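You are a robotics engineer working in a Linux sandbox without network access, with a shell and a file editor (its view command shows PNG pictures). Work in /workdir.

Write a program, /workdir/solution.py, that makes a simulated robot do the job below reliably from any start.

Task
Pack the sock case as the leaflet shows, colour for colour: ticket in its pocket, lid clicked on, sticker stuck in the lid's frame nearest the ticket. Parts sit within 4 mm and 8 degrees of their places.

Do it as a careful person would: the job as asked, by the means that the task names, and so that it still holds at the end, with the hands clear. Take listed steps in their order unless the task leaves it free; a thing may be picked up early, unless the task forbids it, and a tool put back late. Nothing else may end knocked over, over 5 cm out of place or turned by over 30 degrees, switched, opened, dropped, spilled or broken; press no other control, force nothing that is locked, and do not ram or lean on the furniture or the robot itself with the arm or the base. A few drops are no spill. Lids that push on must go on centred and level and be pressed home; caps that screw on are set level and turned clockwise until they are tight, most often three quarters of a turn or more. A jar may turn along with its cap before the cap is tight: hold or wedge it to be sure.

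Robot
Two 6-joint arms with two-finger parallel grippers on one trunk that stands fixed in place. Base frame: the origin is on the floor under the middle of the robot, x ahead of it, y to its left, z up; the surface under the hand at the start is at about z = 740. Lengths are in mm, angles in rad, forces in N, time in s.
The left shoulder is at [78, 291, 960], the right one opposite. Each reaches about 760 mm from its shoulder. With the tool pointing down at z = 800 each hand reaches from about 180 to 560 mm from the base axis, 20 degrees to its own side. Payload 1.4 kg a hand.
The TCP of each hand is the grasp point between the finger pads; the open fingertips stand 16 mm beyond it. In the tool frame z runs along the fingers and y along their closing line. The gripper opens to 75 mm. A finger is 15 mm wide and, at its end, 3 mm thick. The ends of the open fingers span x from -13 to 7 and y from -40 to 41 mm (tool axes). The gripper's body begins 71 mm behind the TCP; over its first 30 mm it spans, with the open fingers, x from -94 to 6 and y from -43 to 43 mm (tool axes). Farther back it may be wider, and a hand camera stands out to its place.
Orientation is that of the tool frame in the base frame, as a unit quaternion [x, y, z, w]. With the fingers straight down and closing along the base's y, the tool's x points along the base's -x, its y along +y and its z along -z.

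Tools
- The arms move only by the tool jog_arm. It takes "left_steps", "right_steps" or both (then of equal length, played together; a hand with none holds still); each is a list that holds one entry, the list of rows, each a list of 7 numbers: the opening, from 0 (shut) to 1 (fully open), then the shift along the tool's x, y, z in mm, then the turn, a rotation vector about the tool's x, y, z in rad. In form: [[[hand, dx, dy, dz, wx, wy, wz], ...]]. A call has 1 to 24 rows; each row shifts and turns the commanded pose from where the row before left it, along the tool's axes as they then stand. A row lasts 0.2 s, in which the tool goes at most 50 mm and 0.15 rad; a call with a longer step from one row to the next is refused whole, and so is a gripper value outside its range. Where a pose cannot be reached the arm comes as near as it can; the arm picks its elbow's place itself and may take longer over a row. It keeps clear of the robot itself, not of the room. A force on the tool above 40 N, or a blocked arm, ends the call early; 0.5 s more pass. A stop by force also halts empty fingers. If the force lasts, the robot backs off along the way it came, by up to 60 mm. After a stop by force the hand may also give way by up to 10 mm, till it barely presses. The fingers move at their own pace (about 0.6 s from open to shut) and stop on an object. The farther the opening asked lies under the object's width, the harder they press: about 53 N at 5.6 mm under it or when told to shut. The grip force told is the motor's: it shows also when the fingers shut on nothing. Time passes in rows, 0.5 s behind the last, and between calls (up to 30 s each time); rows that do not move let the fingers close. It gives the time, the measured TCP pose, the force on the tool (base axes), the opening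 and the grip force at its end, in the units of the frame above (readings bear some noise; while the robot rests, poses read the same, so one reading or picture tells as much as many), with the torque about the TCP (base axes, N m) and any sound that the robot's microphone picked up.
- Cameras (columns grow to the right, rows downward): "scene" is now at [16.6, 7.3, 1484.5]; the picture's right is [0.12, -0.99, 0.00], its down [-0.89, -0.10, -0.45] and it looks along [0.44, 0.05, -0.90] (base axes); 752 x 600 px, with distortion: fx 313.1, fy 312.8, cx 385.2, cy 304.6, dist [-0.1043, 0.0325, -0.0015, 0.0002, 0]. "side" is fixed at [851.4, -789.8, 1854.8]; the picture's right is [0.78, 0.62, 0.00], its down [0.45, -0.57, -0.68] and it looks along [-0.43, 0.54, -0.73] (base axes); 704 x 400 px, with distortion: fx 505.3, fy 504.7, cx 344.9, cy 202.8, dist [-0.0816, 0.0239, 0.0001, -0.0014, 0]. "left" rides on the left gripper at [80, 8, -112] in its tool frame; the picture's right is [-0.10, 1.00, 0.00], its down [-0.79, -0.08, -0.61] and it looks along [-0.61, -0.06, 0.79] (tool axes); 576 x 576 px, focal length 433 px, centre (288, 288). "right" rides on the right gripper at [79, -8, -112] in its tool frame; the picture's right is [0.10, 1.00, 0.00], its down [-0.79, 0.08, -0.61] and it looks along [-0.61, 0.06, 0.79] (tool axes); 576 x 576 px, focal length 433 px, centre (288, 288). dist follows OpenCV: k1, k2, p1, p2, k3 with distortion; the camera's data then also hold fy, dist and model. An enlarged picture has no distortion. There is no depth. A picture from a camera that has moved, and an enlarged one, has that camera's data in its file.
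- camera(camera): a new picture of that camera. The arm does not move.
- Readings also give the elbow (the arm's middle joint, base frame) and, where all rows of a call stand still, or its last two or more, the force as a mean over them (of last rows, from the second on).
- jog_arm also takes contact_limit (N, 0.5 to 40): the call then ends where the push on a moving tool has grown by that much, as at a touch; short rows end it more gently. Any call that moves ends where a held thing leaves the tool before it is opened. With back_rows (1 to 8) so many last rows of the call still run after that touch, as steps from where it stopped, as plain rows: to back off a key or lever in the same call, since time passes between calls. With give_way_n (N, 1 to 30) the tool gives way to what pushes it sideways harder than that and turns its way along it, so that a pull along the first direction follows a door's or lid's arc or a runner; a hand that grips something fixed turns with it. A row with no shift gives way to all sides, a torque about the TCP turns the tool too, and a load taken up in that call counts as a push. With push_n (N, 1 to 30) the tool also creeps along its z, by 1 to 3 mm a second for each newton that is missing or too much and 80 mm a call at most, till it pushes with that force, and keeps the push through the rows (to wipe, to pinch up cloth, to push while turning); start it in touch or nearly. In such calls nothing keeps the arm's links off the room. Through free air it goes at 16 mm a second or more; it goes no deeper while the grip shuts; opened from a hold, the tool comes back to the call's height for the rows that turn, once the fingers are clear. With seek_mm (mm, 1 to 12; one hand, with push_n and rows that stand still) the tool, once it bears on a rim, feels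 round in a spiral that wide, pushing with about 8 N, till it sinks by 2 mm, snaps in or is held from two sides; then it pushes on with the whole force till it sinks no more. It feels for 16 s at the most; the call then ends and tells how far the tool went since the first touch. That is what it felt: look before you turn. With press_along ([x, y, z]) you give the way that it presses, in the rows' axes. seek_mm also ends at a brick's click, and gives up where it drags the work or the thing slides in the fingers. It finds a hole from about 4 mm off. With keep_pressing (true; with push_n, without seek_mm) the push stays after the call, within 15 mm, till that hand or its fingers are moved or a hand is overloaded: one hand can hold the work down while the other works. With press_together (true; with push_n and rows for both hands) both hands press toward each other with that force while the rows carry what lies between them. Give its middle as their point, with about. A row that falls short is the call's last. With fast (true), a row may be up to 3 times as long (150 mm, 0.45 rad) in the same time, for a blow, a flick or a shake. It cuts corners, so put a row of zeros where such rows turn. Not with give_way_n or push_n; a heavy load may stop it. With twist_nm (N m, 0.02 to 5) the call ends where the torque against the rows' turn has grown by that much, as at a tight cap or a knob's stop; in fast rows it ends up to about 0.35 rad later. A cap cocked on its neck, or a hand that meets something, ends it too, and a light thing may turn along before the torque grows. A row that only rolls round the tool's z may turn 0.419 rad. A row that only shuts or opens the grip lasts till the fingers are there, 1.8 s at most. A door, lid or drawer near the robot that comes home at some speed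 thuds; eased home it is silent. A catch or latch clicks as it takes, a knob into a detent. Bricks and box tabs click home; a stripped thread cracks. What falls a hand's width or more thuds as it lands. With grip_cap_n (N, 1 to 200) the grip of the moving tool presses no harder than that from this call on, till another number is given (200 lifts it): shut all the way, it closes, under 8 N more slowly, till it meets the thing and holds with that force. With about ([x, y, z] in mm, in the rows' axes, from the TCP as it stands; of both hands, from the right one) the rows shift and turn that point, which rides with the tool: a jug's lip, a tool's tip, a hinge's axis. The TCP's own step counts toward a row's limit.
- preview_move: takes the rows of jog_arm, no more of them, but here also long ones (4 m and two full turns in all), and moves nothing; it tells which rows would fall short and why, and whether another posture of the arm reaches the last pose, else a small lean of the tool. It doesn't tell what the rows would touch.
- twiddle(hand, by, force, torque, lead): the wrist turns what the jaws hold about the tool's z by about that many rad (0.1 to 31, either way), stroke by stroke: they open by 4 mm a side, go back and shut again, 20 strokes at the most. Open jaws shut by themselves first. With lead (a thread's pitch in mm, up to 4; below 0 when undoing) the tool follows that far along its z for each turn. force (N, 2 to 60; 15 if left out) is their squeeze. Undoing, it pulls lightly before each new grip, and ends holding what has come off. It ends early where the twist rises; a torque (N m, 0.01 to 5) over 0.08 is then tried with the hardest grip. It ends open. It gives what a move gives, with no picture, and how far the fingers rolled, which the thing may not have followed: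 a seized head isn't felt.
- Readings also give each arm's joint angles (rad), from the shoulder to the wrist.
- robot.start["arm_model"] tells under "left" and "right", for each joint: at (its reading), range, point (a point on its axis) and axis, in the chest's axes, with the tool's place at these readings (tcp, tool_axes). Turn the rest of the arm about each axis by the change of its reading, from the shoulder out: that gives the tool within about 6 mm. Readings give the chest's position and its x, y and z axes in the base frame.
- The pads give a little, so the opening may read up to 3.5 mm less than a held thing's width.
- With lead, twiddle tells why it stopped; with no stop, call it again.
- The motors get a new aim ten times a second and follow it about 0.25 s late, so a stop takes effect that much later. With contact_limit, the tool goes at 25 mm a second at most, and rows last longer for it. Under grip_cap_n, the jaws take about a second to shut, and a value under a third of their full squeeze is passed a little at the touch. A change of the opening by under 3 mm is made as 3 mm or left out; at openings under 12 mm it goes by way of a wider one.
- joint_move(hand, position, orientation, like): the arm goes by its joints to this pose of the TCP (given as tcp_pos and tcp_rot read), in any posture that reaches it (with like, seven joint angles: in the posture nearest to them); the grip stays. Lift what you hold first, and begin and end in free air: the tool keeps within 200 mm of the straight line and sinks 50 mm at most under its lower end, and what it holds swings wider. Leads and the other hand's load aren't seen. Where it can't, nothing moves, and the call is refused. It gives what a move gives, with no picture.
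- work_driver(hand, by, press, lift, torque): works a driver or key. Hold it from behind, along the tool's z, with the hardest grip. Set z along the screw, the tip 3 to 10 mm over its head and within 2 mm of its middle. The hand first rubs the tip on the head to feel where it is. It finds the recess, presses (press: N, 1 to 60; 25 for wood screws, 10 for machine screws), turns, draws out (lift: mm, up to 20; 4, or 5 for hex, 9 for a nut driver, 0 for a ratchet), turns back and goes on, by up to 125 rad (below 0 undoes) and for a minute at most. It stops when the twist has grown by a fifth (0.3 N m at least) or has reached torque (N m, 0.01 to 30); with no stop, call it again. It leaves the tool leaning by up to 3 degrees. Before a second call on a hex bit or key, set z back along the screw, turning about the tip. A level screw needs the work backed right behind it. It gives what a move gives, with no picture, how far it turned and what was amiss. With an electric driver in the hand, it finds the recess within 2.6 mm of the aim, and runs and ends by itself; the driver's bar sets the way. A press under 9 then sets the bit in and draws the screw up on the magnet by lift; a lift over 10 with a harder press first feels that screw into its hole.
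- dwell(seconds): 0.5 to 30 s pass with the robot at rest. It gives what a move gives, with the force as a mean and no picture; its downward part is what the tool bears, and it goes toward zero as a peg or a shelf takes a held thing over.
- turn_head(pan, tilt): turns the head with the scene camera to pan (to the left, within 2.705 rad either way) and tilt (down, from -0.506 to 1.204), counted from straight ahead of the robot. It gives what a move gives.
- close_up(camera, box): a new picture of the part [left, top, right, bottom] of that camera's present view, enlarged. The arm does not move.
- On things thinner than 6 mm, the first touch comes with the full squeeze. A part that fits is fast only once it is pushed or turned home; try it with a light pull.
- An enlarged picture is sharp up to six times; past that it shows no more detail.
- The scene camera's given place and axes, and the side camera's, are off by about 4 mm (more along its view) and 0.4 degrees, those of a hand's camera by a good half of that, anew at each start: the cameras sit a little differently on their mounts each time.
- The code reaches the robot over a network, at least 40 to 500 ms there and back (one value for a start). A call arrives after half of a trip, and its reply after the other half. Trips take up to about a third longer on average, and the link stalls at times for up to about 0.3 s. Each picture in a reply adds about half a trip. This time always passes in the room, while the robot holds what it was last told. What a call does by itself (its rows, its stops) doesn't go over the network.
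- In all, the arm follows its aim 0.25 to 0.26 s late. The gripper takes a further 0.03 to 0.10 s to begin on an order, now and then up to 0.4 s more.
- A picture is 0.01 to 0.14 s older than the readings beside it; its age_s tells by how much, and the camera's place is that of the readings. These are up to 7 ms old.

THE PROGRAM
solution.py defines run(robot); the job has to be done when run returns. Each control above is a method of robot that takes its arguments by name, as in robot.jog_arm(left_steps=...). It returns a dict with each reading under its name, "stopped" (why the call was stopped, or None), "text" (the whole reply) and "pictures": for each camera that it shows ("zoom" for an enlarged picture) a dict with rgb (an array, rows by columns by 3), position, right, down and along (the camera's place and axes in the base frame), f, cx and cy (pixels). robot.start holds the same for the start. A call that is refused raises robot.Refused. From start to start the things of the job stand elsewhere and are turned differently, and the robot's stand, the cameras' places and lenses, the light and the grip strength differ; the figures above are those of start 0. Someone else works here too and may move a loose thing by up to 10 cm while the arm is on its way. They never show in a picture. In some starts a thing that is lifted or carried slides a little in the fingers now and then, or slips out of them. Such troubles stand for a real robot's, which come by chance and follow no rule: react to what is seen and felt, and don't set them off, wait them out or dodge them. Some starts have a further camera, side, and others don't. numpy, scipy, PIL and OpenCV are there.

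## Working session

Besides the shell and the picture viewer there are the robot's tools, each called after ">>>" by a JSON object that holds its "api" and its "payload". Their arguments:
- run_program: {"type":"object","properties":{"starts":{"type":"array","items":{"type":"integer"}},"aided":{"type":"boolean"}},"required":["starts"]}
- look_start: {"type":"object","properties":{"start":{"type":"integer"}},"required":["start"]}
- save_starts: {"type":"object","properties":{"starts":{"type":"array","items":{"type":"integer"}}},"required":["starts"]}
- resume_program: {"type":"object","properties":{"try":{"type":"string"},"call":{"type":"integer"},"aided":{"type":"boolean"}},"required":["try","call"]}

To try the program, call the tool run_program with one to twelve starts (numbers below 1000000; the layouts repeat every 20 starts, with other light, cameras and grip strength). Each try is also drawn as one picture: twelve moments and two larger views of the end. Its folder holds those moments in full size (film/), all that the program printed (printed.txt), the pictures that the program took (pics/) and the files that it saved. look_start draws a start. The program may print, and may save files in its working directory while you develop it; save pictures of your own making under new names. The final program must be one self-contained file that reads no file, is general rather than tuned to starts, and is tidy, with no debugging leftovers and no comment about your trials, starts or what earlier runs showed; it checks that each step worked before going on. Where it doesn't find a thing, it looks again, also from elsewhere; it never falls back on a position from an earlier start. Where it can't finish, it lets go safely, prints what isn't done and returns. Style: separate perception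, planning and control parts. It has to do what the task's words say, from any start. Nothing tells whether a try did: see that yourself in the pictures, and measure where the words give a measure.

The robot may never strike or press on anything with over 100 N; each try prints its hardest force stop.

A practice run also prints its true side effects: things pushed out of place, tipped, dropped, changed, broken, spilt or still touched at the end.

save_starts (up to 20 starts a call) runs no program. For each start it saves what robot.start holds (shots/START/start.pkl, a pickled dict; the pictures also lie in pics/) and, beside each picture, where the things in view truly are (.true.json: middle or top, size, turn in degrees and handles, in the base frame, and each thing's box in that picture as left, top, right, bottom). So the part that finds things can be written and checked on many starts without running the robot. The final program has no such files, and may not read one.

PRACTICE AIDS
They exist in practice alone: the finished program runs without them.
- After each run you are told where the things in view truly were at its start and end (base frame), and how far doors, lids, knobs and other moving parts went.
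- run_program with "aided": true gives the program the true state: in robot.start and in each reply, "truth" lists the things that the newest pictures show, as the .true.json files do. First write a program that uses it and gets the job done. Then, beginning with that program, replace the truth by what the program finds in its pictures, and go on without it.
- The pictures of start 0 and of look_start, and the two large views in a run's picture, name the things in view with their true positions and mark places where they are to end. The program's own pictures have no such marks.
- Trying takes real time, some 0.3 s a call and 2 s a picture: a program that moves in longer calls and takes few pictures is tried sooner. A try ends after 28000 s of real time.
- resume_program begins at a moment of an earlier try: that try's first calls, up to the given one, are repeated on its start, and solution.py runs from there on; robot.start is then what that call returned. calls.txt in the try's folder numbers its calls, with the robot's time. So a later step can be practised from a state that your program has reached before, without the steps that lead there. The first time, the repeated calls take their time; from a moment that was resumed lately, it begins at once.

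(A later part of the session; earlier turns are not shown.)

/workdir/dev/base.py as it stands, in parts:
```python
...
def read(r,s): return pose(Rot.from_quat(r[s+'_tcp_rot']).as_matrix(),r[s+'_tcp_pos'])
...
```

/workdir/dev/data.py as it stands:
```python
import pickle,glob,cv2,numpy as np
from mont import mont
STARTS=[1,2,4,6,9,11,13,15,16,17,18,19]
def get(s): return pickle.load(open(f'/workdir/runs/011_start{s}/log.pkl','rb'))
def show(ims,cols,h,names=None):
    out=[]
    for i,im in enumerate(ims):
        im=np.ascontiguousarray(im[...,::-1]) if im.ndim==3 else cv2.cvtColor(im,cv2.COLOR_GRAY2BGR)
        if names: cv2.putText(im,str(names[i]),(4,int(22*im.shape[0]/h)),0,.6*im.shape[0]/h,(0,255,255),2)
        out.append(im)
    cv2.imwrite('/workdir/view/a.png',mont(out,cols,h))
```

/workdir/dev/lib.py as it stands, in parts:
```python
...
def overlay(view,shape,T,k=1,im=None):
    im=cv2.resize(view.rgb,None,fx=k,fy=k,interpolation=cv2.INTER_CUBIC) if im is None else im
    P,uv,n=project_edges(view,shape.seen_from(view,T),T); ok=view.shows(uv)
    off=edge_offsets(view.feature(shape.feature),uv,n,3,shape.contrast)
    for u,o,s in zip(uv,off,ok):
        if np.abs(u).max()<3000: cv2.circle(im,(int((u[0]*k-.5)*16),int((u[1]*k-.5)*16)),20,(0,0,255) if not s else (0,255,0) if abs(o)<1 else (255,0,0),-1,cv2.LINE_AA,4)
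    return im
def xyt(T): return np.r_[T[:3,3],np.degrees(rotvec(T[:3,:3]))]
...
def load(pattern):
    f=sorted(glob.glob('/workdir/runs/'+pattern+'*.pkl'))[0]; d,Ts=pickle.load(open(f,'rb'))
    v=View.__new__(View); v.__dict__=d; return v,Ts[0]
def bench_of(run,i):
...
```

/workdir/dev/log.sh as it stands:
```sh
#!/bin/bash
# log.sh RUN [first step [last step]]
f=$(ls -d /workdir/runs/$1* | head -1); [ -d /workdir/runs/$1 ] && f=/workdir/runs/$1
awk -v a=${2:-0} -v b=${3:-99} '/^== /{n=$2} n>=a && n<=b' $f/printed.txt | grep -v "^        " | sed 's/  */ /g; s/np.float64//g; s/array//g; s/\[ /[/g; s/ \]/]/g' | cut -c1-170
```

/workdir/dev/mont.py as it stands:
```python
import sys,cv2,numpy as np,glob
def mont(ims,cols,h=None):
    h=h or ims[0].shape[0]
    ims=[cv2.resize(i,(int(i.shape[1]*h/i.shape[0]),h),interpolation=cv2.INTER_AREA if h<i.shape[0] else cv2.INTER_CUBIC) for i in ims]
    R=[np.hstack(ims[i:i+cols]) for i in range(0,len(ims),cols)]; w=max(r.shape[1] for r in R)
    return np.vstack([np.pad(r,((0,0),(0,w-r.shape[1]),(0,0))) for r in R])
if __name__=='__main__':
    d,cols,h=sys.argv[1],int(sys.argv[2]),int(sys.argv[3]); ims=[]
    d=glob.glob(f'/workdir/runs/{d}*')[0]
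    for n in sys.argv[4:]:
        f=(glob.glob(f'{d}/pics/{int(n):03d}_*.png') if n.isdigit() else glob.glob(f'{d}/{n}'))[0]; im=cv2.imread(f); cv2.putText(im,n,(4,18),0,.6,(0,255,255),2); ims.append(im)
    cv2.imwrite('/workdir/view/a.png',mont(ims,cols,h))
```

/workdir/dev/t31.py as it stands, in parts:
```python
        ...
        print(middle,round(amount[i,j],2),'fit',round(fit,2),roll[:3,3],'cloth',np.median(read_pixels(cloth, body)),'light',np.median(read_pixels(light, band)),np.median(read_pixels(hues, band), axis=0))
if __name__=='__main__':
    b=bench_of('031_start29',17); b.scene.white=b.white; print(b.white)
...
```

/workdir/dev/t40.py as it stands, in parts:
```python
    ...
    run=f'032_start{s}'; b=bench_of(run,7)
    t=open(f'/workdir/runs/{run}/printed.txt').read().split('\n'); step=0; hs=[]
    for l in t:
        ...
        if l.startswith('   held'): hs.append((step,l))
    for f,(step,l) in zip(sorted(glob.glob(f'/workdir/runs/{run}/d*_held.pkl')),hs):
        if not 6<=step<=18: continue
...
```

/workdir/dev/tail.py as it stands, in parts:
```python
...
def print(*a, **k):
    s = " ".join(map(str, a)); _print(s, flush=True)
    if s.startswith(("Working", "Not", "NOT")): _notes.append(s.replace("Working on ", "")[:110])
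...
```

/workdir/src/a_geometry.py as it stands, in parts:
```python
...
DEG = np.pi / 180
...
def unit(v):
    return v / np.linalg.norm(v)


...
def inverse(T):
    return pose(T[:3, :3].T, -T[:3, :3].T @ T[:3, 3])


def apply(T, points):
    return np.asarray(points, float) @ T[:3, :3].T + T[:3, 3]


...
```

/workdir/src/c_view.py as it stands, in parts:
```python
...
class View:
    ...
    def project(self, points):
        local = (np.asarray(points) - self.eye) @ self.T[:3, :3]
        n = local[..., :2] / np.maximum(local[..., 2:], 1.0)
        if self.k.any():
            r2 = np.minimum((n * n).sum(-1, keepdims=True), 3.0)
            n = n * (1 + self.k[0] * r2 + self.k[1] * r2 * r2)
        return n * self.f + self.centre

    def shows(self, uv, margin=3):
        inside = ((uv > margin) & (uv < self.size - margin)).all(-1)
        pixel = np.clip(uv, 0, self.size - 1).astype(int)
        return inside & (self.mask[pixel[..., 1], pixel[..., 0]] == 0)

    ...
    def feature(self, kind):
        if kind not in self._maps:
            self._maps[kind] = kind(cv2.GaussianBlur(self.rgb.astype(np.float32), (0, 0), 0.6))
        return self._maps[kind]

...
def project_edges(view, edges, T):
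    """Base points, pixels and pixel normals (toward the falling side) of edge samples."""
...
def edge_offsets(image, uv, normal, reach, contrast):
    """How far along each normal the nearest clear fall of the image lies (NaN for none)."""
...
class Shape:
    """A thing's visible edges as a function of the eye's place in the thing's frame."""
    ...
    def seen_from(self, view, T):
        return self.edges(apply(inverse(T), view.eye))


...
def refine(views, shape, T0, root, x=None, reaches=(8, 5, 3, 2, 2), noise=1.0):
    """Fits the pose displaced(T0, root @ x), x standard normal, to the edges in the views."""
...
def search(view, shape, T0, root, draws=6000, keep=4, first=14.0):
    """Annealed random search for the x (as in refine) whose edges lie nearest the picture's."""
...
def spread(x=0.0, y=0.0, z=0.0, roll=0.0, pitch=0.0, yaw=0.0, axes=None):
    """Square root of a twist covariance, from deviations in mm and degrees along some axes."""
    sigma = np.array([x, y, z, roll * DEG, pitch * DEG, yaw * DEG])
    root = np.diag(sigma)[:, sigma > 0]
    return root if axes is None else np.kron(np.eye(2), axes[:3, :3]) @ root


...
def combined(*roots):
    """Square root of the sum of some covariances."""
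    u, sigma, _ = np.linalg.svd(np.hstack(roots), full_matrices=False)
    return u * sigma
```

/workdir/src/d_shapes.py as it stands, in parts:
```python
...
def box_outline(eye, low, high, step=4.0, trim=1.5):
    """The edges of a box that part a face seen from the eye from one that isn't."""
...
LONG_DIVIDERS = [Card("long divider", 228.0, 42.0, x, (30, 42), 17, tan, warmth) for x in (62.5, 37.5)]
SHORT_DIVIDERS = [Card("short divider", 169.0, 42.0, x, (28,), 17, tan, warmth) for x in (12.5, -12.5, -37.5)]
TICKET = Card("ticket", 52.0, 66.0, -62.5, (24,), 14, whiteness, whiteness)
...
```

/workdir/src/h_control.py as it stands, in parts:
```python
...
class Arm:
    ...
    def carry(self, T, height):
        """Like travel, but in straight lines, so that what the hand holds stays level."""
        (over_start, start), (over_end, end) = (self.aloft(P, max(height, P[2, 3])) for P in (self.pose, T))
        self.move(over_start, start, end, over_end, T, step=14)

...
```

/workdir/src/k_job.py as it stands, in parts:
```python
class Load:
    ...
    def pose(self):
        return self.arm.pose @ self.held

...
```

View /workdir/view/a.png

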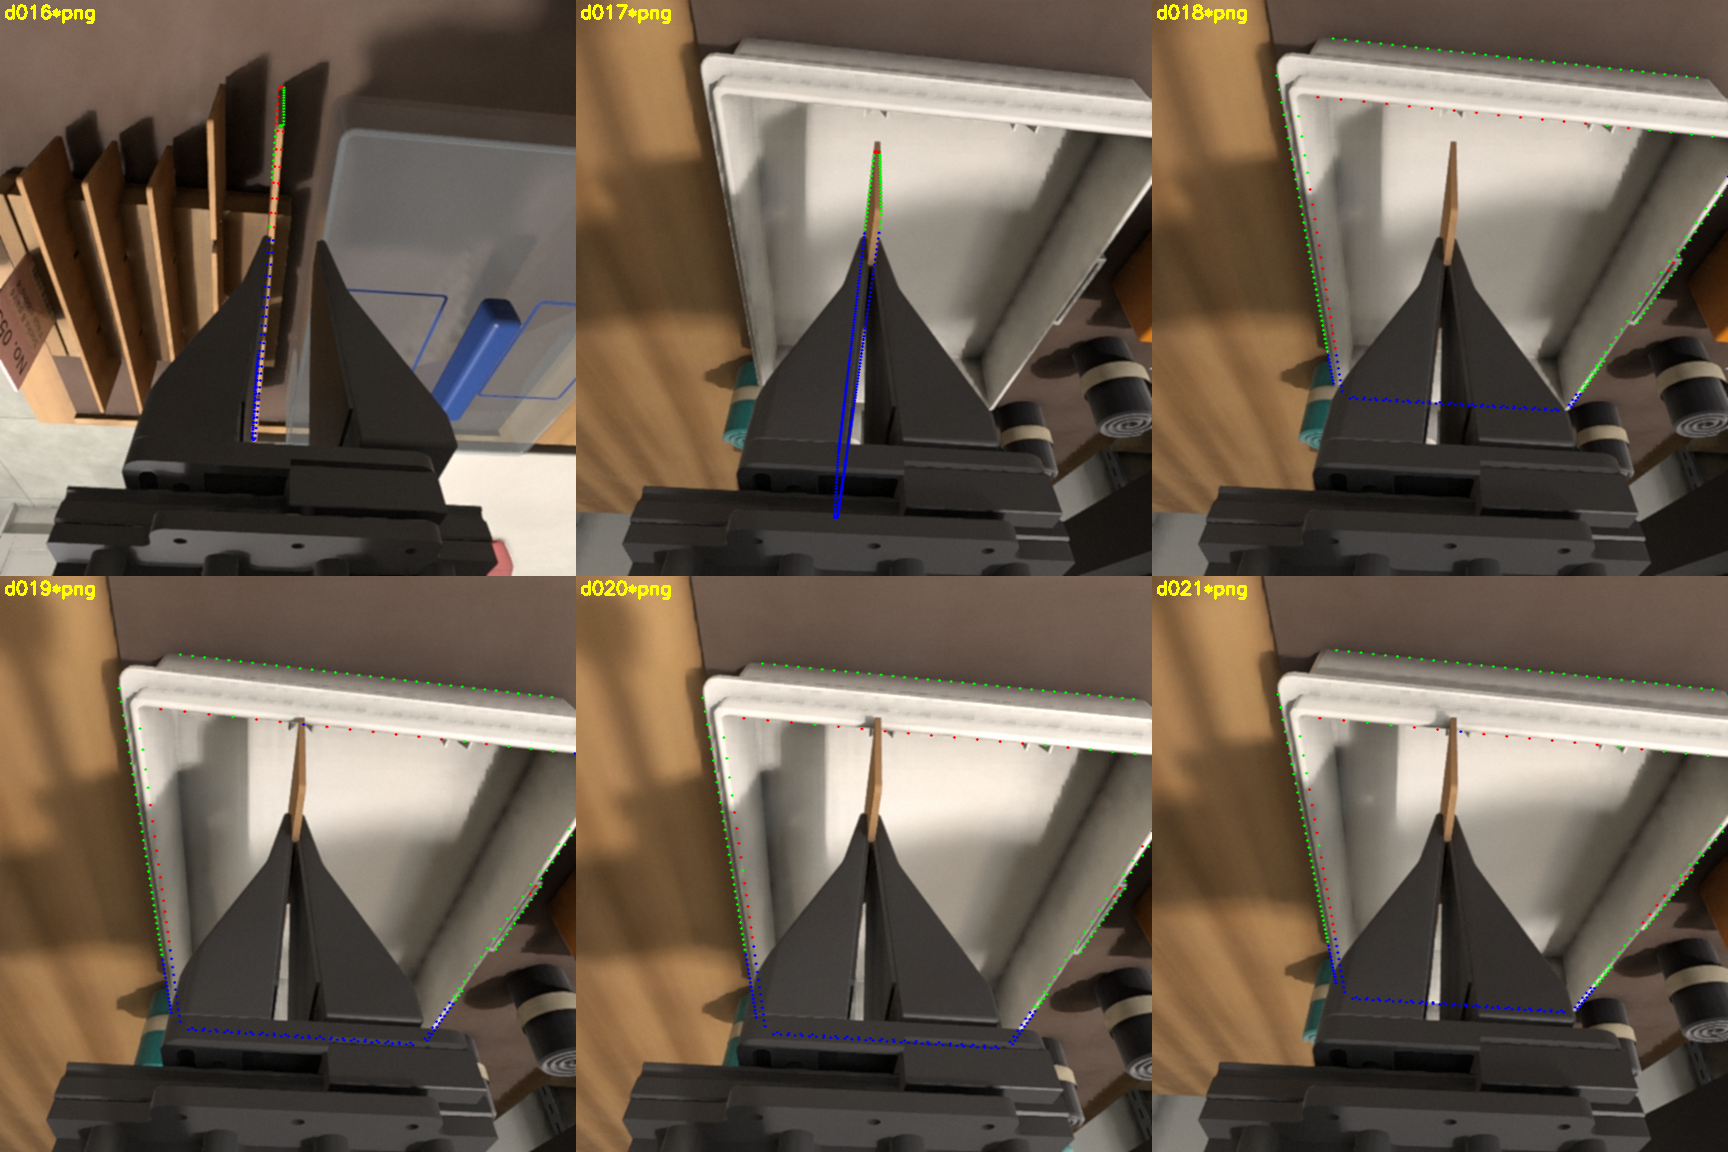

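```bash
cd /workdir && sed -n 95,263p src/c_view.py
```

```text
    """Base points, pixels and pixel normals (toward the falling side) of edge samples."""
    points = apply(T, edges[:, :3])
    uv = view.project(points)
    tangent = view.project(points + edges[:, 3:6] @ T[:3, :3].T) - uv
    falling = view.project(points + edges[:, 6:9] @ T[:3, :3].T) - uv
    normal = np.c_[-tangent[:, 1], tangent[:, 0]]
    normal /= np.linalg.norm(normal, axis=1, keepdims=True) + 1e-9
    return points, uv, normal * np.where((normal * falling).sum(1) < 0, -1, 1)[:, None]


def edge_offsets(image, uv, normal, reach, contrast):
    """How far along each normal the nearest clear fall of the image lies (NaN for none)."""
    steps = np.arange(-reach - 2, reach + 2.5)
    across = uv[:, None] + steps[None, :, None] * normal[:, None]
    tangent = normal[:, None, ::-1] * [-1, 1]
    profile = sum(read_pixels(image, across + k * tangent) for k in (-2, 0, 2)) / 3
    fall = profile[:, :-2] - profile[:, 2:]
    middle, steps = fall[:, 1:-1], steps[2:-2]
    peak = (middle >= fall[:, :-2]) & (middle > fall[:, 2:]) & (middle > contrast)
    score = np.where(peak, np.sqrt(np.abs(middle)) * (1 - 0.6 * (steps / reach) ** 2), 0)
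    best, row = score.argmax(1), np.arange(len(uv))
    a, b, c = fall[row, best], fall[row, best + 1], fall[row, best + 2]
    offset = steps[best] + 0.5 * (a - c) / np.minimum(a - 2 * b + c, -1e-6)
    return np.where(score.max(1) > 0, offset, np.nan)


class Shape:
    """A thing's visible edges as a function of the eye's place in the thing's frame."""

    def __init__(self, edges, feature, contrast=0.05):
        self.edges, self.feature, self.contrast = edges, feature, contrast

    def seen_from(self, view, T):
        return self.edges(apply(inverse(T), view.eye))


class Fit:
    """A fitted pose and its twist covariance, with how many of the edges in view agree."""

    def __init__(self, T, cov, count, total, surprise):
        self.T, self.cov, self.count = T, cov, count
        self.share = count / max(total, 1)
        self.score = count - (total - count) / 2 - surprise


def refine(views, shape, T0, root, x=None, reaches=(8, 5, 3, 2, 2), noise=1.0):
    """Fits the pose displaced(T0, root @ x), x standard normal, to the edges in the views."""
    x = np.zeros(root.shape[1]) if x is None else x.copy()
    for reach in reaches:
        T = displaced(T0, root @ x)
        rows, offsets = [], []
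        for view in views:
            points, uv, normal = project_edges(view, shape.seen_from(view, T), T)
            shown = view.shows(uv)
            if not shown.any():
                continue
            points, uv, normal = points[shown], uv[shown], normal[shown]
            slope = np.stack([((view.project(points + 0.1 * axis) - uv) * normal).sum(1) * 10
                              for axis in np.eye(3)], 1)
            rows.append(np.hstack([slope, np.cross(points - T[:3, 3], slope)]) @ root)
            offsets.append(edge_offsets(view.feature(shape.feature), uv, normal, reach,
                                        shape.contrast))
        if not rows:
            return Fit(T, root @ root.T, 0, 0, np.inf)
        offsets = np.concatenate(offsets)
        found = np.isfinite(offsets)
        J, r = np.vstack(rows)[found], offsets[found]
        step = np.zeros_like(x)
        for scale in np.geomspace(reach, max(0.5, reach / 6), 6):
            weight = 1 / (1 + ((r - J @ step) / scale) ** 2) ** 2 / noise ** 2
            information = J.T @ (J * weight[:, None]) + np.eye(len(x))
            step = np.linalg.solve(information, J.T @ (weight * r) - x)
        x += step
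    count = int((np.abs(r - J @ step) < 1).sum())
    cov = root @ np.linalg.solve(information, root.T)
    return Fit(displaced(T0, root @ x), cov, count, len(offsets), x @ x)


def edge_distances(view, shape, bins=12):
    """For each direction of fall, every pixel's distance from an edge that falls that way."""
    key = (shape.feature, shape.contrast)
    if key not in view._maps:
        image = view.feature(shape.feature)
        dx, dy = (cv2.Sobel(image, cv2.CV_32F, *order) / 4 for order in ((1, 0), (0, 1)))
        gain = 200 / shape.contrast
        ridge = cv2.Canny(*(np.clip(d * gain, -3e4, 3e4).astype(np.int16) for d in (dx, dy)),
                          300, 500, L2gradient=True) > 0
        way = np.arctan2(-dy, -dx)
        view._maps[key] = np.stack([cv2.distanceTransform(
            (~(ridge & (np.cos(way - 2 * np.pi * k / bins) > np.cos(1.5 * np.pi / bins)))
             ).astype(np.uint8), cv2.DIST_L2, 3) for k in range(bins)])
    return view._maps[key]


def search(view, shape, T0, root, draws=6000, keep=4, first=14.0):
    """Annealed random search for the x (as in refine) whose edges lie nearest the picture's."""
    rng = np.random.default_rng(0)
    distances = edge_distances(view, shape)
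    edges = shape.seen_from(view, T0)
    edges = edges[np.linspace(0, len(edges) - 1, min(len(edges), 110)).astype(int)]
    points, uv, normal = project_edges(view, edges, T0)
    ways = edges[:, 3:6] @ T0[:3, :3].T
    tangent = view.project(points + ways) - uv
    ways *= np.sign(tangent[:, 0] * normal[:, 1] - tangent[:, 1] * normal[:, 0])[:, None]

    def cost(xs, limit):
        twists = xs @ root.T
        turns = Rotation.from_rotvec(twists[:, 3:]).as_matrix().transpose(0, 2, 1)
        moved = (points - T0[:3, 3]) @ turns + (T0[:3, 3] + twists[:, None, :3])
        at = view.project(moved)
        way = view.project(moved + ways @ turns) - at
        angle = np.arctan2(way[..., 0], -way[..., 1]) / (2 * np.pi) * len(distances)
        pixel = np.clip(at, 0, view.size - 1).astype(int)
        gap = distances[np.round(angle).astype(int) % len(distances), pixel[..., 1], pixel[..., 0]]
        miss = np.where(view.shows(at), np.minimum(gap / limit, 1), 0.6)
        return miss.mean(1) + 0.002 * (xs * xs).sum(1)

    xs = rng.normal(size=(draws, root.shape[1]))
    slope = np.stack([(view.project(apply(displaced(T0, 0.01 * column), edges[:, :3])) - uv)
                      .ravel() * 100 for column in root.T], 1) / np.sqrt(len(edges))
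    stiffness = slope.T @ slope
    for limit in np.geomspace(first, 3, 6):
        order = np.argsort(np.concatenate([cost(xs[k:k + 2000], limit) for k in range(0, len(xs), 2000)]))
        seeds = distinct(xs[order[:600]], stiffness, limit / 2, 40)
        cov = np.linalg.inv(stiffness / (limit / 3) ** 2 + 4 * np.eye(len(stiffness)))
        noise = rng.normal(size=(len(seeds), 50, len(cov))) @ np.linalg.cholesky(cov).T
        noise[:, 0] = 0
        xs = (seeds[:, None] + noise).reshape(-1, len(cov))
    return distinct(xs[np.argsort(cost(xs, 3))[:600]], stiffness, 4, keep)


def distinct(xs, metric, apart, count):
    """The first few of xs that lie more than apart from each other."""
    chosen = []
    while len(xs) and len(chosen) < count:
        chosen.append(xs[0])
        gap = xs - xs[0]
        xs = xs[((gap @ metric) * gap).sum(1) > apart ** 2]
    return np.array(chosen)


def locate(view, shape, T0, root, **options):
    """Searches for a shape round a pose and returns the best refined fit."""
    fits = [refine([view], shape, T0, root, x, reaches=(6, 4, 3, 2, 2))
            for x in search(view, shape, T0, root, **options)]
    return max(fits, key=lambda fit: fit.score)


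def spread(x=0.0, y=0.0, z=0.0, roll=0.0, pitch=0.0, yaw=0.0, axes=None):
    """Square root of a twist covariance, from deviations in mm and degrees along some axes."""
    sigma = np.array([x, y, z, roll * DEG, pitch * DEG, yaw * DEG])
    root = np.diag(sigma)[:, sigma > 0]
    return root if axes is None else np.kron(np.eye(2), axes[:3, :3]) @ root


def sighted(view, T, root, point, seen, noise=0.6):
    """A pose and the root of its covariance, once a point of it is known to lie on the ray to seen."""
    across = skew(unit(seen - view.eye)) / noise
    slope = across @ carry(point - T[:3, 3])[:3] @ root
    cov = np.linalg.inv(slope.T @ slope + np.eye(root.shape[1]))
    return displaced(T, root @ cov @ slope.T @ across @ (seen - point)), root @ np.linalg.cholesky(cov)


def combined(*roots):
    """Square root of the sum of some covariances."""
    u, sigma, _ = np.linalg.svd(np.hstack(roots), full_matrices=False)
    return u * sigma
```

```bash
cd /workdir/dev && cat > t45.py <<'E'
from lib import *
from mont import mont
ims=[]
card=LONG_DIVIDERS[0]
for name,shape in (('d016',card.racked),('d017',card.held)):
    v,T=load('039_start68/'+name)
    k=5
    im=overlay(v,shape,T,k)
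    c=v.project(apply(T,(0,-114*1,21))); c2=v.project(apply(T,(0,114,21)))
    c=c if v.shows(c[None])[0] and c[1]<300 else c2
    x,y=int(c[0]*k),int(c[1]*k)
    ims.append(im[max(y-300,0):y+400,x-150:x+150,::-1])
    f=v.feature(shape.feature); f=cv2.resize(np.clip((f+0.1)*255/1.0,0,255).astype(np.uint8),None,fx=k,fy=k,interpolation=cv2.INTER_CUBIC)
    ims.append(np.dstack([f]*3)[max(y-300,0):y+400,x-150:x+150])
    print(xyt(T), apply(inverse(T),v.eye))
cv2.imwrite('/workdir/view/a.png',mont(ims,4))
E
python3 t45.py
```

```text
[ 344.88 -406.24  753.08   -0.33    0.6     0.1 ] [ -4.35 176.79 195.71]
[ 484.5  -100.31  826.34   -0.92   10.09 -179.26] [ -8.89 182.05 147.4 ]
```

View /workdir/view/a.png

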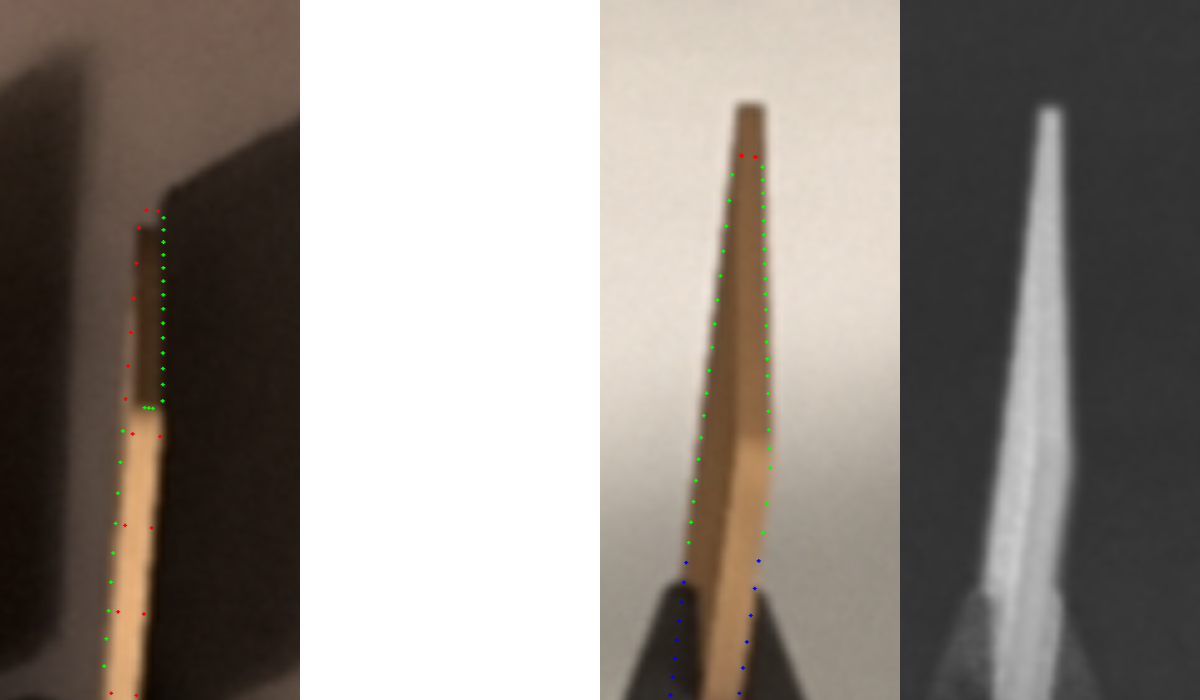

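```bash
cd /workdir/dev && cat > t46.py <<'E'
from lib import *
import re,os
def helds(run):
    lines=open(f'/workdir/runs/{run}/printed.txt').read().split('\n'); step=0; out=[]
    for l in lines:
        if l.startswith('== '): step=int(l.split()[1])
        if l.startswith('   held'):
            a,b=l.split('|'); f=lambda s:(float(s.replace('held','').split()[1]),np.array(re.search(r'\[(.*)\]',s).group(1).split(),float))
            (s1,d1),(s2,d2)=f(a),f(b); out.append((step,d2 if s2>s1+7 else d1))
    files=sorted(glob.glob(f'/workdir/runs/{run}/d*_held.pkl'))
    return [(s,d,f) for (s,d),f in zip(out,files)]
def tipoff(v,shape,T):
    e=shape.seen_from(v,T); e=e[np.abs(e[:,3])>0.5]; P,uv,n=project_edges(v,e,T); ok=v.shows(uv)
    o=edge_offsets(v.feature(shape.feature),uv[ok],n[ok],14,shape.contrast)
    return np.round(np.nanmedian(o),1) if np.isfinite(o).any() else np.nan
def locate2(view, shape, T0, root, **options):
    fits = [refine([view], shape, T0, root, x, reaches=(6, 4, 3, 2, 2)) for x in [None,*search(view, shape, T0, root, **options)]]
    return max(fits, key=lambda fit: fit.score)
if __name__=='__main__':
  n=0
  for d in sorted(glob.glob('/workdir/runs/03[689]_start*')):
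    run=os.path.basename(d); b=None
    for step,delta,f in helds(run):
        if not(1<=step<=5 or step==19): continue
        card=LONG_DIVIDERS[0] if step<3 else SHORT_DIVIDERS[0] if step<6 else TICKET
        v,T=load(f[len('/workdir/runs/'):-4]); n+=1
        o=tipoff(v,card.held,T)
        if not abs(o)<1.0:
            b=b or bench_of(run,1)
            T0=T@inverse(pose(Rotation.from_rotvec(delta[3:]*DEG).as_matrix(),delta[:3]))
            hand=v.T@inverse(b.right.mount)
            slip=(2, 0.5, 1.2, 0.5, 0.9, 0.12) if step<6 else (1.5, 0.4, 1.2, 0.6, 1, 0.5)
            root=carry((T0-hand)[:3,3])@spread(*slip,axes=hand)
            fit=locate2(v,card.held,T0,root,draws=2500,first=10)
            print(run,step,os.path.basename(f)[:4],'tip',o,'prior',tipoff(v,card.held,T0),'new',tipoff(v,card.held,fit.T),round(fit.share,2),round(fit.score),delta,xyt(inverse(T0)@fit.T))
  print(n)
E
python3 t46.py 2>&1 | tail -40
```

```text
036_start72 4 d051 tip 9.8 prior 6.8 new 0.0 0.74 31 [-0.3  0.9  0.6  0.2 -0.   0. ] [-0.38 -2.05 -0.97 -0.17  0.31  0.1 ]
036_start73 5 d077 tip 9.2 prior 7.3 new 9.2 0.75 32 [0.1 0.6 0.2 0.  0.1 0. ] [0.08 0.64 0.2  0.04 0.08 0.02]
039_start68 1 d017 tip 9.6 prior 0.8 new 9.9 0.8 31 [ 0.5 -3.1  1.  -0.3 -0.5  0.1] [ 0.44 -3.23  0.96 -0.3  -0.49  0.06]
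039_start68 1 d029 tip 10.2 prior 1.7 new 10.6 0.8 30 [ 0.5 -3.   0.8 -0.2 -0.6  0.1] [ 0.46 -3.13  0.83 -0.24 -0.59  0.07]
039_start68 1 d056 tip 11.2 prior 3.3 new 0.0 0.96 46 [ 0.6 -2.7  0.5  0.  -0.6  0.1] [ 0.44  1.04 -0.89  0.29 -0.81  0.11]
039_start68 2 d080 tip 5.4 prior 0.8 new 0.0 0.72 26 [ 0.5 -1.7  0.3 -0.1 -0.7  0.1] [ 0.52  0.14 -0.47  0.13 -0.85  0.09]
039_start68 19 d216 tip 1.2 prior -2.3 new 0.9 0.8 38 [-0.2 -1.1 -0.3  0.1 -0.1  0.3] [-0.21 -1.07 -0.33  0.13 -0.07  0.34]
039_start68 19 d219 tip 1.3 prior -2.7 new 1.4 0.8 38 [-0.  -1.8 -0.3 -0.5 -0.2  0.2] [ 0.   -1.82 -0.3  -0.54 -0.21  0.18]
039_start81 3 d039 tip -5.6 prior -4.1 new -5.6 0.82 39 [-0.1 -1.1  0.8 -0.1  0.1 -0.1] [-0.08 -1.16  0.9  -0.21  0.09 -0.07]
148
```

```bash
cd /workdir/dev && cat > t47.py <<'E'
from t46 import *
W=int(sys.argv[1])
def held_edges(self, eye):
    outline = box_outline(eye, self.low, self.high, 2.0)
    across = np.abs(outline[:, 3]) > 0.5
    return np.vstack([outline[~across]] + [outline[across]] * W)
R=[]
for d in sorted(glob.glob('/workdir/runs/03[689]_start*')):
    run=os.path.basename(d); b=bench_of(run,1)
    for step,delta,f in helds(run):
        if not(1<=step<=5 or step==19): continue
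        card=LONG_DIVIDERS[0] if step<3 else SHORT_DIVIDERS[0] if step<6 else TICKET
        shape=Shape(lambda eye:held_edges(card,eye),card.held.feature,0.04)
        v,T=load(f[len('/workdir/runs/'):-4])
        T0=T@inverse(pose(Rotation.from_rotvec(delta[3:]*DEG).as_matrix(),delta[:3]))
        hand=v.T@inverse(b.right.mount)
        slip=(2, 0.5, 1.2, 0.5, 0.9, 0.12) if step<6 else (1.5, 0.4, 1.2, 0.6, 1, 0.5)
        root=spread(*slip,axes=hand)
        across = np.cross(hand[:3, 1], T0[:3, 3] - v.eye)
        wide = combined(root, spread(pitch=3 * slip[4], axes=hand), np.c_[np.r_[7 * unit(across), 0, 0, 0]])
        fit,slid=(locate2(v,shape,T0,carry((T0-hand)[:3,3])@r,draws=2500,first=10) for r in (root,wide))
        s=slid.score>fit.score+7
        if s: fit=slid
        end=np.sign(apply(inverse(T),v.eye)[1]); c=(0,end*card.length/2,0)
        mv=apply(inverse(T)@fit.T,c)-c; o=tipoff(v,shape,fit.T)
        R.append((step,fit.share,*mv))
        if not abs(o)<1 or np.linalg.norm(mv)>1.0 or s: print(run,step,os.path.basename(f)[:4],'old',tipoff(v,shape,T),'new',o,'slid',s,round(fit.share,2),mv,xyt(inverse(T0)@fit.T))
R=np.array(R); print(len(R),np.percentile(R[:,1],[0,5,50]),np.median(np.abs(R[:,2:]),0))
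E
(python3 t47.py 12 > /tmp/o12 2>&1 &  python3 t47.py 5 > /tmp/o5 2>&1; wait); cat /tmp/o12; echo; cat /tmp/o5
```

```text
036_start72 4 d051 old 9.8 new 0.0 slid False 0.79 [ 0.07 -2.96 -1.01] [-0.38 -2.06 -0.97 -0.17  0.31  0.1 ]
036_start73 5 d077 old 9.2 new 9.2 slid False 0.8 [ 0.01  0.04 -0.06] [0.08 0.64 0.2  0.04 0.08 0.02]
036_start74 3 d042 old -0.0 new 0.0 slid True 0.45 [-0.1  -6.29 -8.62] [-0.02 -5.89 -8.99 -0.46  0.03  0.02]
036_start75 3 d037 old 0.0 new 0.0 slid True 0.69 [0.13 0.25 0.59] [-0.01 -3.4   4.05 -1.97  0.28 -0.03]
Traceback (most recent call last):
  File "/workdir/dev/t47.py", line 9, in <module>
    run=os.path.basename(d); b=bench_of(run,1)
                               ~~~~~~~~^^^^^^^
  File "/workdir/dev/lib.py", line 39, in bench_of
    arms,state,b.scene.correction,slots,_=pickle.load(open(folder+'/state%02d.pkl'%i,'rb'))
                                                      ~~~~^^^^^^^^^^^^^^^^^^^^^^^^^^^^^^^^
FileNotFoundError: [Errno 2] No such file or directory: '/workdir/runs/036_start77/state01.pkl'

036_start72 4 d051 old 9.8 new 0.0 slid False 0.74 [ 0.07 -2.96 -1.01] [-0.38 -2.05 -0.97 -0.17  0.31  0.1 ]
036_start73 5 d077 old 9.2 new 9.2 slid False 0.75 [ 0.01  0.04 -0.06] [0.08 0.64 0.2  0.04 0.08 0.02]
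Traceback (most recent call last):
  File "/workdir/dev/t47.py", line 9, in <module>
    run=os.path.basename(d); b=bench_of(run,1)
                               ~~~~~~~~^^^^^^^
  File "/workdir/dev/lib.py", line 39, in bench_of
    arms,state,b.scene.correction,slots,_=pickle.load(open(folder+'/state%02d.pkl'%i,'rb'))
                                                      ~~~~^^^^^^^^^^^^^^^^^^^^^^^^^^^^^^^^
FileNotFoundError: [Errno 2] No such file or directory: '/workdir/runs/036_start77/state01.pkl'
```

```bash
cd /workdir/dev && cat > t48.py <<'E'
from t46 import *
from mont import mont
ims=[]
for name,card in (('036_start73/d077',SHORT_DIVIDERS[0]),('036_start72/d051',SHORT_DIVIDERS[0]),('039_start81/d039',SHORT_DIVIDERS[0]),('036_start74/d042',SHORT_DIVIDERS[0]),('036_start75/d037',SHORT_DIVIDERS[0]),('039_start68/d216',TICKET)):
    v,T=load(name); k=4
    im=overlay(v,card.held,T,k)
    end=np.sign(apply(inverse(T),v.eye)[1]); c=v.project(apply(T,(0,end*card.length/2,card.height/2)))
    x,y=int(c[0]*k),int(c[1]*k)
    ims.append(im[max(y-300,0):y+400,x-150:x+150,::-1])
cv2.imwrite('/workdir/view/a.png',mont(ims,6))
E
python3 t48.py
```

```text
(no output)
```

View /workdir/view/a.png

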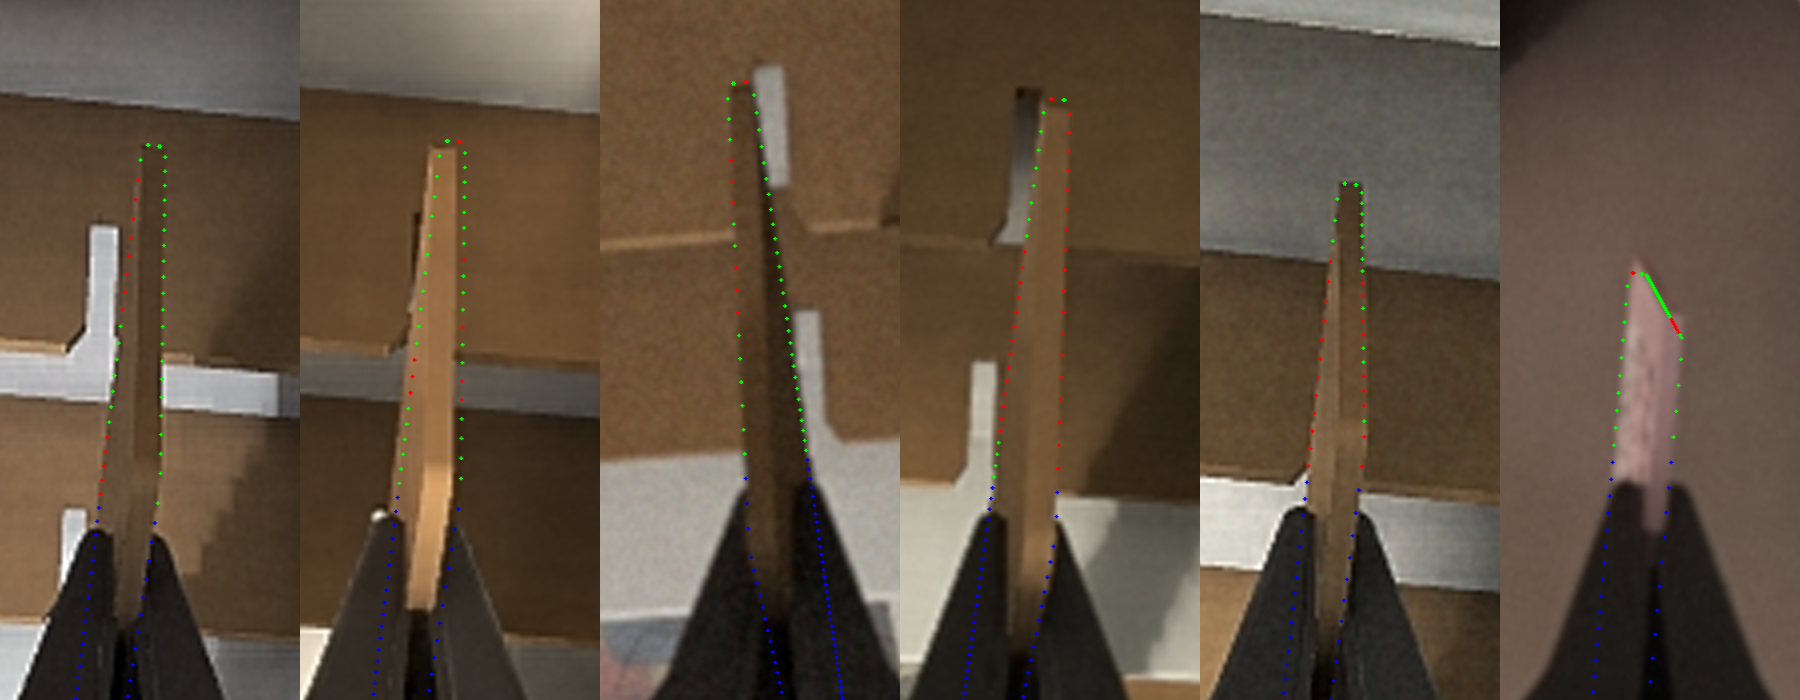

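```bash
cd /workdir/dev && sed -i "s/run=os.path.basename(d); b=bench_of(run,1)/run=os.path.basename(d); b=bench_of(run,1) if os.path.exists(d+'\/state01.pkl') else None/; s/if not(1<=step<=5 or step==19): continue/if not(1<=step<=2): continue/; s/03\[689\]_start/03[3-9]_start/; s/fit,slid=(locate2/fit,slid=((locate2 if len(sys.argv)>2 else locate)/" t47.py && (python3 t47.py 12 > /tmp/o12 2>&1 &  python3 t47.py 12 p > /tmp/o5 2>&1; wait); cat /tmp/o12; echo; cat /tmp/o5
```

```text
039_start60 1 d029 old 0.0 new 0.0 slid True 0.97 [-0.02 -1.1  -2.13] [-0.43 -2.13  4.27 -3.12  1.02 -0.22]
039_start68 1 d017 old 9.6 new 0.0 slid False 0.7 [ 0.09  3.27 -0.58] [ 0.52  0.17 -0.23  0.02 -0.61  0.07]
039_start68 1 d029 old 10.2 new 0.0 slid False 0.7 [ 0.06  3.48 -0.66] [ 0.51  0.48 -0.37  0.05 -0.66  0.08]
039_start68 1 d056 old 11.2 new 0.0 slid False 0.97 [-0.19  3.75 -0.81] [ 0.45  1.05 -0.89  0.29 -0.81  0.11]
039_start68 1 d069 old 0.0 new 0.0 slid True 0.96 [0.19 0.23 0.46] [ 0.66  1.69 -3.95  2.02 -0.95  0.12]
039_start68 2 d080 old 5.4 new 0.0 slid False 0.78 [ 0.03  1.85 -0.3 ] [ 0.52  0.15 -0.49  0.14 -0.85  0.09]
55 [0.7  0.81 1.  ] [0.01 0.03 0.05]

039_start60 1 d029 old 0.0 new 0.0 slid True 0.97 [-0.02 -1.1  -2.13] [-0.43 -2.13  4.27 -3.11  1.01 -0.22]
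039_start68 1 d017 old 9.6 new 0.0 slid False 0.7 [ 0.09  3.27 -0.58] [ 0.52  0.17 -0.23  0.02 -0.61  0.07]
039_start68 1 d029 old 10.2 new 0.0 slid False 0.7 [ 0.06  3.48 -0.66] [ 0.51  0.48 -0.37  0.05 -0.66  0.08]
039_start68 1 d056 old 11.2 new 0.0 slid False 0.97 [-0.19  3.75 -0.81] [ 0.45  1.05 -0.89  0.29 -0.81  0.11]
039_start68 1 d069 old 0.0 new 0.0 slid True 0.96 [0.19 0.23 0.46] [ 0.66  1.69 -3.95  2.02 -0.95  0.12]
039_start68 2 d080 old 5.4 new 0.0 slid False 0.78 [ 0.03  1.85 -0.3 ] [ 0.52  0.15 -0.49  0.14 -0.85  0.09]
55 [0.7  0.81 1.  ] [0.01 0.03 0.05]
```

```bash
cd /workdir && for r in 039_start60 039_start68 038_start76 039_start66 039_start70; do echo "## $r"; dev/log.sh $r 19 19 | grep -v "find " | cut -c1-130; done
```

```text
## 039_start60
== 19 the ticket in its place 1412.0
 plan ticket right 1.0 pitch 5
 sight rack 0.89 205 [-9.2 2.3 7.4 -0.4 0.5 0.2]
 racked 0.82 41 [0.6 -0.7 -0.1 0.1 0.1 0.2]
 settle 0 [1.3 1.2 0.4 0.4 -0.1 0.3]
 settle 2 [-0.2 -0.4 1.3 0.1 0.2 -0.1]
 gap 0.3 [-0.3 0.2 1.5 0.1 0.1 -0.1]
 held 0.94 61 [0.4 -1.4 -0.4 -0.6 -0.1 0.2] | 0.94 62 [0.4 -1.5 -0.5 -1. -0.1 0.2]
 sight case 0.91 42 [0.4 5. 2.9 0.4 -0.2 -0.1]
 settle 3 [0.5 0.5 1.3 0. -0. -0.2]
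 at [1.1 8.9 23.9] [14. -0.6 0.2] [-0.9 0.3 6.8]
 at [1.5 8. 23.8] [1.6 -1.1 0.] [-1.9 -1.5 6.6]
 settle 8 [-0.4 -0.7 -1.8 -0.3 0.1 -0.1]
 at [5.2 8. 24.7] [13.5 -1.1 -0.2] [-4.5 -3.3 4.]
 at [4.3 7.8 23.8] [1.7 -1.3 0.] [-1.6 0. 9.4]
 settle 1 [0. 0.9 0.1 0.4 -0.3 0.1]
 at [6.5 10.6 24.3] [14. -1.3 -0.2] [-6.2 -4.6 3.5]
 at [6. 10.3 23.9] [2.2 -1.5 -0.2] [0.5 0.3 8.]
Working on the ticket in its place: the ticket doesn't go into its pocket
 held 1.0 66 [0.5 -2.6 -0.6 -1. -0.1 0.4] | 1.0 68 [0.4 -2.6 -0.7 -1.6 -0.1 0.3]
 sight case 0.8 40 [-0.3 1.9 0.8 0.1 0.2 -0.1]
 settle 0 [-0. -0.3 -0.6 -0. 0.4 -0.]
 at [-0.8 6.2 17.] [13.5 -0. 0.3] [-2.2 -1.1 2.]
 at [0.4 -0.9 10.8] [0.4 -0.2 0.4] [0.6 -0.7 2.6]
 at [0.3 -0.4 1.5] [0.1 -0.2 0.2] [0.4 0.4 8.1]
 seated 0.93 [0.4 -0.7 2.6 0.6 0.1 0.2] 3.2 [51]
## 039_start68
== 19 the ticket in its place 2139.1
 plan ticket right 1.0 pitch 10
 sight rack 0.88 241 [-6. 0.4 3.2 -0.4 0.7 0.3]
 racked 0.91 49 [0.3 -1.3 -0.2 0.1 0.2 0.2]
 settle 0 [1.3 -1. 0.1 -0.1 -0.2 0.3]
 settle 7 [-4.8 1.6 -3.4 0.4 1.7 0.]
Working on the ticket in its place: the fingers don't get round the ticket
 plan ticket right 0.95 pitch 20
 sight rack 0.85 203 [-8. 4.9 3.8 -0.5 0.9 -0.2]
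 racked 0.79 22 [-0.4 -0.7 0. -0.1 0.2 0.1]
 settle 0 [-0.5 -0.4 0.3 0.6 -0.2 -0.5]
 settle 2 [0.5 -1.1 1.3 -0.3 -0.4 0.]
 gap 0.6 [0.3 -0.3 1.7 0.3 0.2 0.2]
 held 0.8 38 [-0.2 -1.1 -0.3 0.1 -0.1 0.3] | 0.79 37 [-0.1 -1.3 -0. 0.1 -0.1 0.3]
 sight case 0.64 18 [0.4 1. -0.4 0.1 0. 0.3]
 settle 0 [-0.5 -0.1 -0.7 0.2 -0.3 -0.1]
 at [2.6 2.4 26.5] [-12.1 -0.5 0.1] [-1.8 -1.7 7.6]
 at [6.5 -6.1 28.] [2.3 -0.4 -0.2] [-1.2 -3.1 12.3]
 settle 1 [0.3 -0.6 -0.6 0.2 -0.5 -0.1]
 at [2.1 3.6 26.5] [-12.3 -0.1 0.2] [-5.8 -2.1 5.1]
 at [6.9 -5.4 27.3] [1.6 -0.8 -0.2] [-1.3 -1.1 13.4]
 settle 2 [0.3 1. -0.3 0.6 -0.3 -0.1]
 at [-0. 3.2 26.5] [-12. -0.1 0.4] [-7. -2.9 3.6]
 at [6.8 -7.4 27.8] [2.1 -0.8 0.] [-1.4 -1.9 11.4]
Working on the ticket in its place: the ticket doesn't go into its pocket
 held 0.8 38 [-0. -1.8 -0.3 -0.5 -0.2 0.2] | 0.82 40 [-0. -1.8 -0.1 -0.6 -0.2 0.2]
 sight case 0.67 22 [0.6 -1.5 0.4 -0.2 -0.1 0.3]
 settle 3 [0.2 0. 0.4 0.2 -0. -0.1]
 at [3.2 5.5 26.] [-12.3 -0.3 -0.5] [-2. -0.9 6.7]
 at [6.9 -5.5 26.9] [1.6 -0.5 -0.6] [-1.6 -1.9 11.3]
 settle 2 [-0. -0.4 -0.1 0.5 -0.3 0.]
 at [3.3 2.6 26.1] [-12.2 -0.7 -0.1] [-6.5 -2.1 5.4]
 at [6.7 -5.9 27.2] [2.1 -0.8 -0.8] [-1.3 -2.3 12.7]
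 settle 4 [0.2 0.1 0.6 -0. 0. 0.3]
 at [-0.6 5.1 18.3] [-12.7 0.2 -0.1] [-4.3 -0.9 -0.1]
 at [-1.5 -0.8 9.5] [-0.1 0.4 -0.3] [-0.4 0.8 1.8]
 at [-2. -2.3 2.5] [1.1 0.7 -0.6] [-2.5 -1.1 9.8]
 seated 1.0 [0.6 -0.1 1.1 0.7 0.2 -0.1] 1.9 [48]
## 038_start76
== 19 the ticket in its place 1391.3
 plan ticket right 1.0 pitch 5
 sight rack 0.92 208 [-2.1 0.4 0.5 -0.1 0.9 0.3]
 racked 0.93 50 [0.6 -0.6 -0.1 0.1 0.1 0.3]
 settle 0 [-0.6 0.8 1.2 0.3 0.1 -0.2]
 settle 0 [0.4 1.5 1.3 0. -0.1 0.3]
 gap 0.6 [1.6 1.1 1.4 -0.1 0. 0.7]
 held 1.0 65 [0.4 0.3 0.1 0. -0.2 -0.1] | 0.98 63 [0.4 0. 0.4 -0.7 -0.2 -0.1]
 sight case 0.76 37 [0.2 1.5 0.7 0.1 0.1 0.1]
 settle 8 [1.7 1.5 2.2 -0.3 0.8 0.]
 at [0.6 10. 25.7] [13.9 -0. -0.] [0.8 1.4 8.1]
 at [3. 6.9 26.5] [1.2 -1.1 -0.] [-0.2 -1.6 8.4]
 settle 1 [-0.3 0.2 -0.7 0.3 -0.5 0.2]
 at [2.9 8.8 24.8] [13.8 -0.5 -0.4] [-2.8 -0.3 5.5]
 at [2.7 8.5 26.5] [2. -1.2 -0.3] [-1.1 -0.7 9.3]
 settle 5 [-0.1 -0.6 -0.2 0.2 -0.2 0.2]
 at [1.2 7.2 24.5] [13.6 -0.8 -0.1] [-5.6 -2.5 4.8]
 at [1.9 6.1 26.4] [1.8 -1.4 -0.1] [-1.9 -1.7 10.]
Working on the ticket in its place: the ticket doesn't go into its pocket
 held 0.98 63 [0.5 0.2 -0. 0. -0.2 0.] | 1.0 65 [0.5 0.1 0.1 -0.2 -0.3 0.]
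 sight case 0.76 32 [0.4 1.3 0.7 0.1 -0. 0.1]
 settle 4 [-0.4 1.1 0.4 -0. -0.1 0.2]
 at [0.6 6. 15.9] [13.3 -0. -0.1] [-0.4 0.6 2.8]
 at [-0.1 0.6 10.9] [0.6 -0.1 -0.1] [-0.1 0. 1.8]
 at [-0.4 1.3 3.3] [0.3 0. 0.] [1. 0.3 8.5]
 seated 0.93 [0.4 0.7 2.2 -0.4 0.1 -0.1] 2.7 [52]
## 039_start66
== 19 the ticket in its place 1311.1
 plan ticket right 1.0 pitch 0
 sight rack 0.95 230 [-5.3 -0.5 3.4 -0.7 0.9 0.1]
 racked 0.83 45 [0.4 -0.1 -0. 0. 0. 0.2]
 settle 0 [0.3 0.5 0.4 -0.1 0. 0.4]
 settle 1 [0.3 0.8 0.6 0.1 0.1 0.3]
 gap 0.6 [0.7 0.6 0.4 -0.1 0.1 -0.1]
 held 1.0 62 [0.1 0.6 -0.1 -0.1 0.2 0.3] | 1.0 63 [0.1 0.4 0.2 -0.7 0.2 0.2]
 sight case 0.86 32 [1.3 1.6 0.8 0.1 -0. -0.]
 settle 2 [-0.3 -0.9 -1.3 -0.2 -0. 0.2]
 at [0.3 6.2 25.7] [13.3 -0.4 -0.2] [-2.6 -0.2 8.2]
 at [1.9 4.7 26.6] [1.3 -1.1 0.] [-0.6 0.8 10.9]
 settle 1 [0.2 0.3 -0.3 -0.2 0.2 -0.1]
 at [2. 7. 26.4] [13.6 -0.6 -0.3] [-4.9 -3. 6.4]
 at [3. 5.1 26.4] [1.6 -1.5 0.] [-1.7 -1.3 11.]
 settle 7 [-0.5 -0.5 0.2 -0.3 0.3 0.1]
 at [-1.3 3. 16.6] [12.5 0. 0.1] [-5.4 -3.9 0.6]
 at [-2.8 -2. 9.] [-0.2 0.1 -0.] [1. -0.4 2.]
 at [-2.3 -1.8 3.3] [-0. -0.1 0.] [-2.4 -0.1 8.6]
 seated 0.76 [-0.2 -0.7 0. 1. -0.1 0.1] 1.9 [30]
## 039_start70
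== 19 the ticket in its place 1261.1
 plan ticket right 1.0 pitch 5
 sight rack 0.88 199 [-5.5 1.9 2.1 -0.2 0.8 0.1]
 racked 0.89 48 [0.7 -0.5 -0.1 0.1 -0. 0.2]
 settle 0 [0.4 0.5 -0. 0.2 0. -0.]
 settle 1 [0.6 0.6 -0.2 0.2 0. 0.1]
 gap 0.6 [0.7 0.8 -0. -0. 0.2 0.1]
 held 1.0 67 [0.2 -1.4 -0.4 -0.3 -0.1 -0.1] | 1.0 69 [0.2 -1.2 -0.8 0.4 -0.1 -0.1]
 sight case 0.82 32 [0.1 1.7 0.5 0.1 0.1 -0.1]
 settle 8 [0.9 1.7 2.9 0.1 0. 0.2]
 at [1.8 8.9 25.4] [13.7 -0.3 -0.] [-1. -0.9 5.5]
 at [3.3 7.5 25.8] [1.6 -1.1 -0.1] [-0.2 -1.1 7.9]
 settle 4 [0. -0.6 -0. 0.3 -0. -0.2]
 at [2.1 8.7 24.3] [13.7 -0.4 -0.1] [-4. -3.3 5.3]
 at [2.7 7.5 25.2] [1.8 -1.5 0.1] [-3.2 -3.9 9.3]
 settle 0 [0.1 -0.6 -1. 0.1 0.3 -0.1]
 at [-1.7 5.3 16.4] [12.9 -0.2 0.1] [-4.1 -3.3 0.5]
 at [-2.5 -2.3 9.9] [-0.2 -0.4 -0.2] [-1.7 -1.8 1.]
 at [-2.2 -2.1 2.1] [-0.1 -0.3 -0.2] [0. 0.5 7.6]
 seated 0.88 [-0.2 -0.4 -0.9 0.7 -0. 0.1] 1.7 [39]
```

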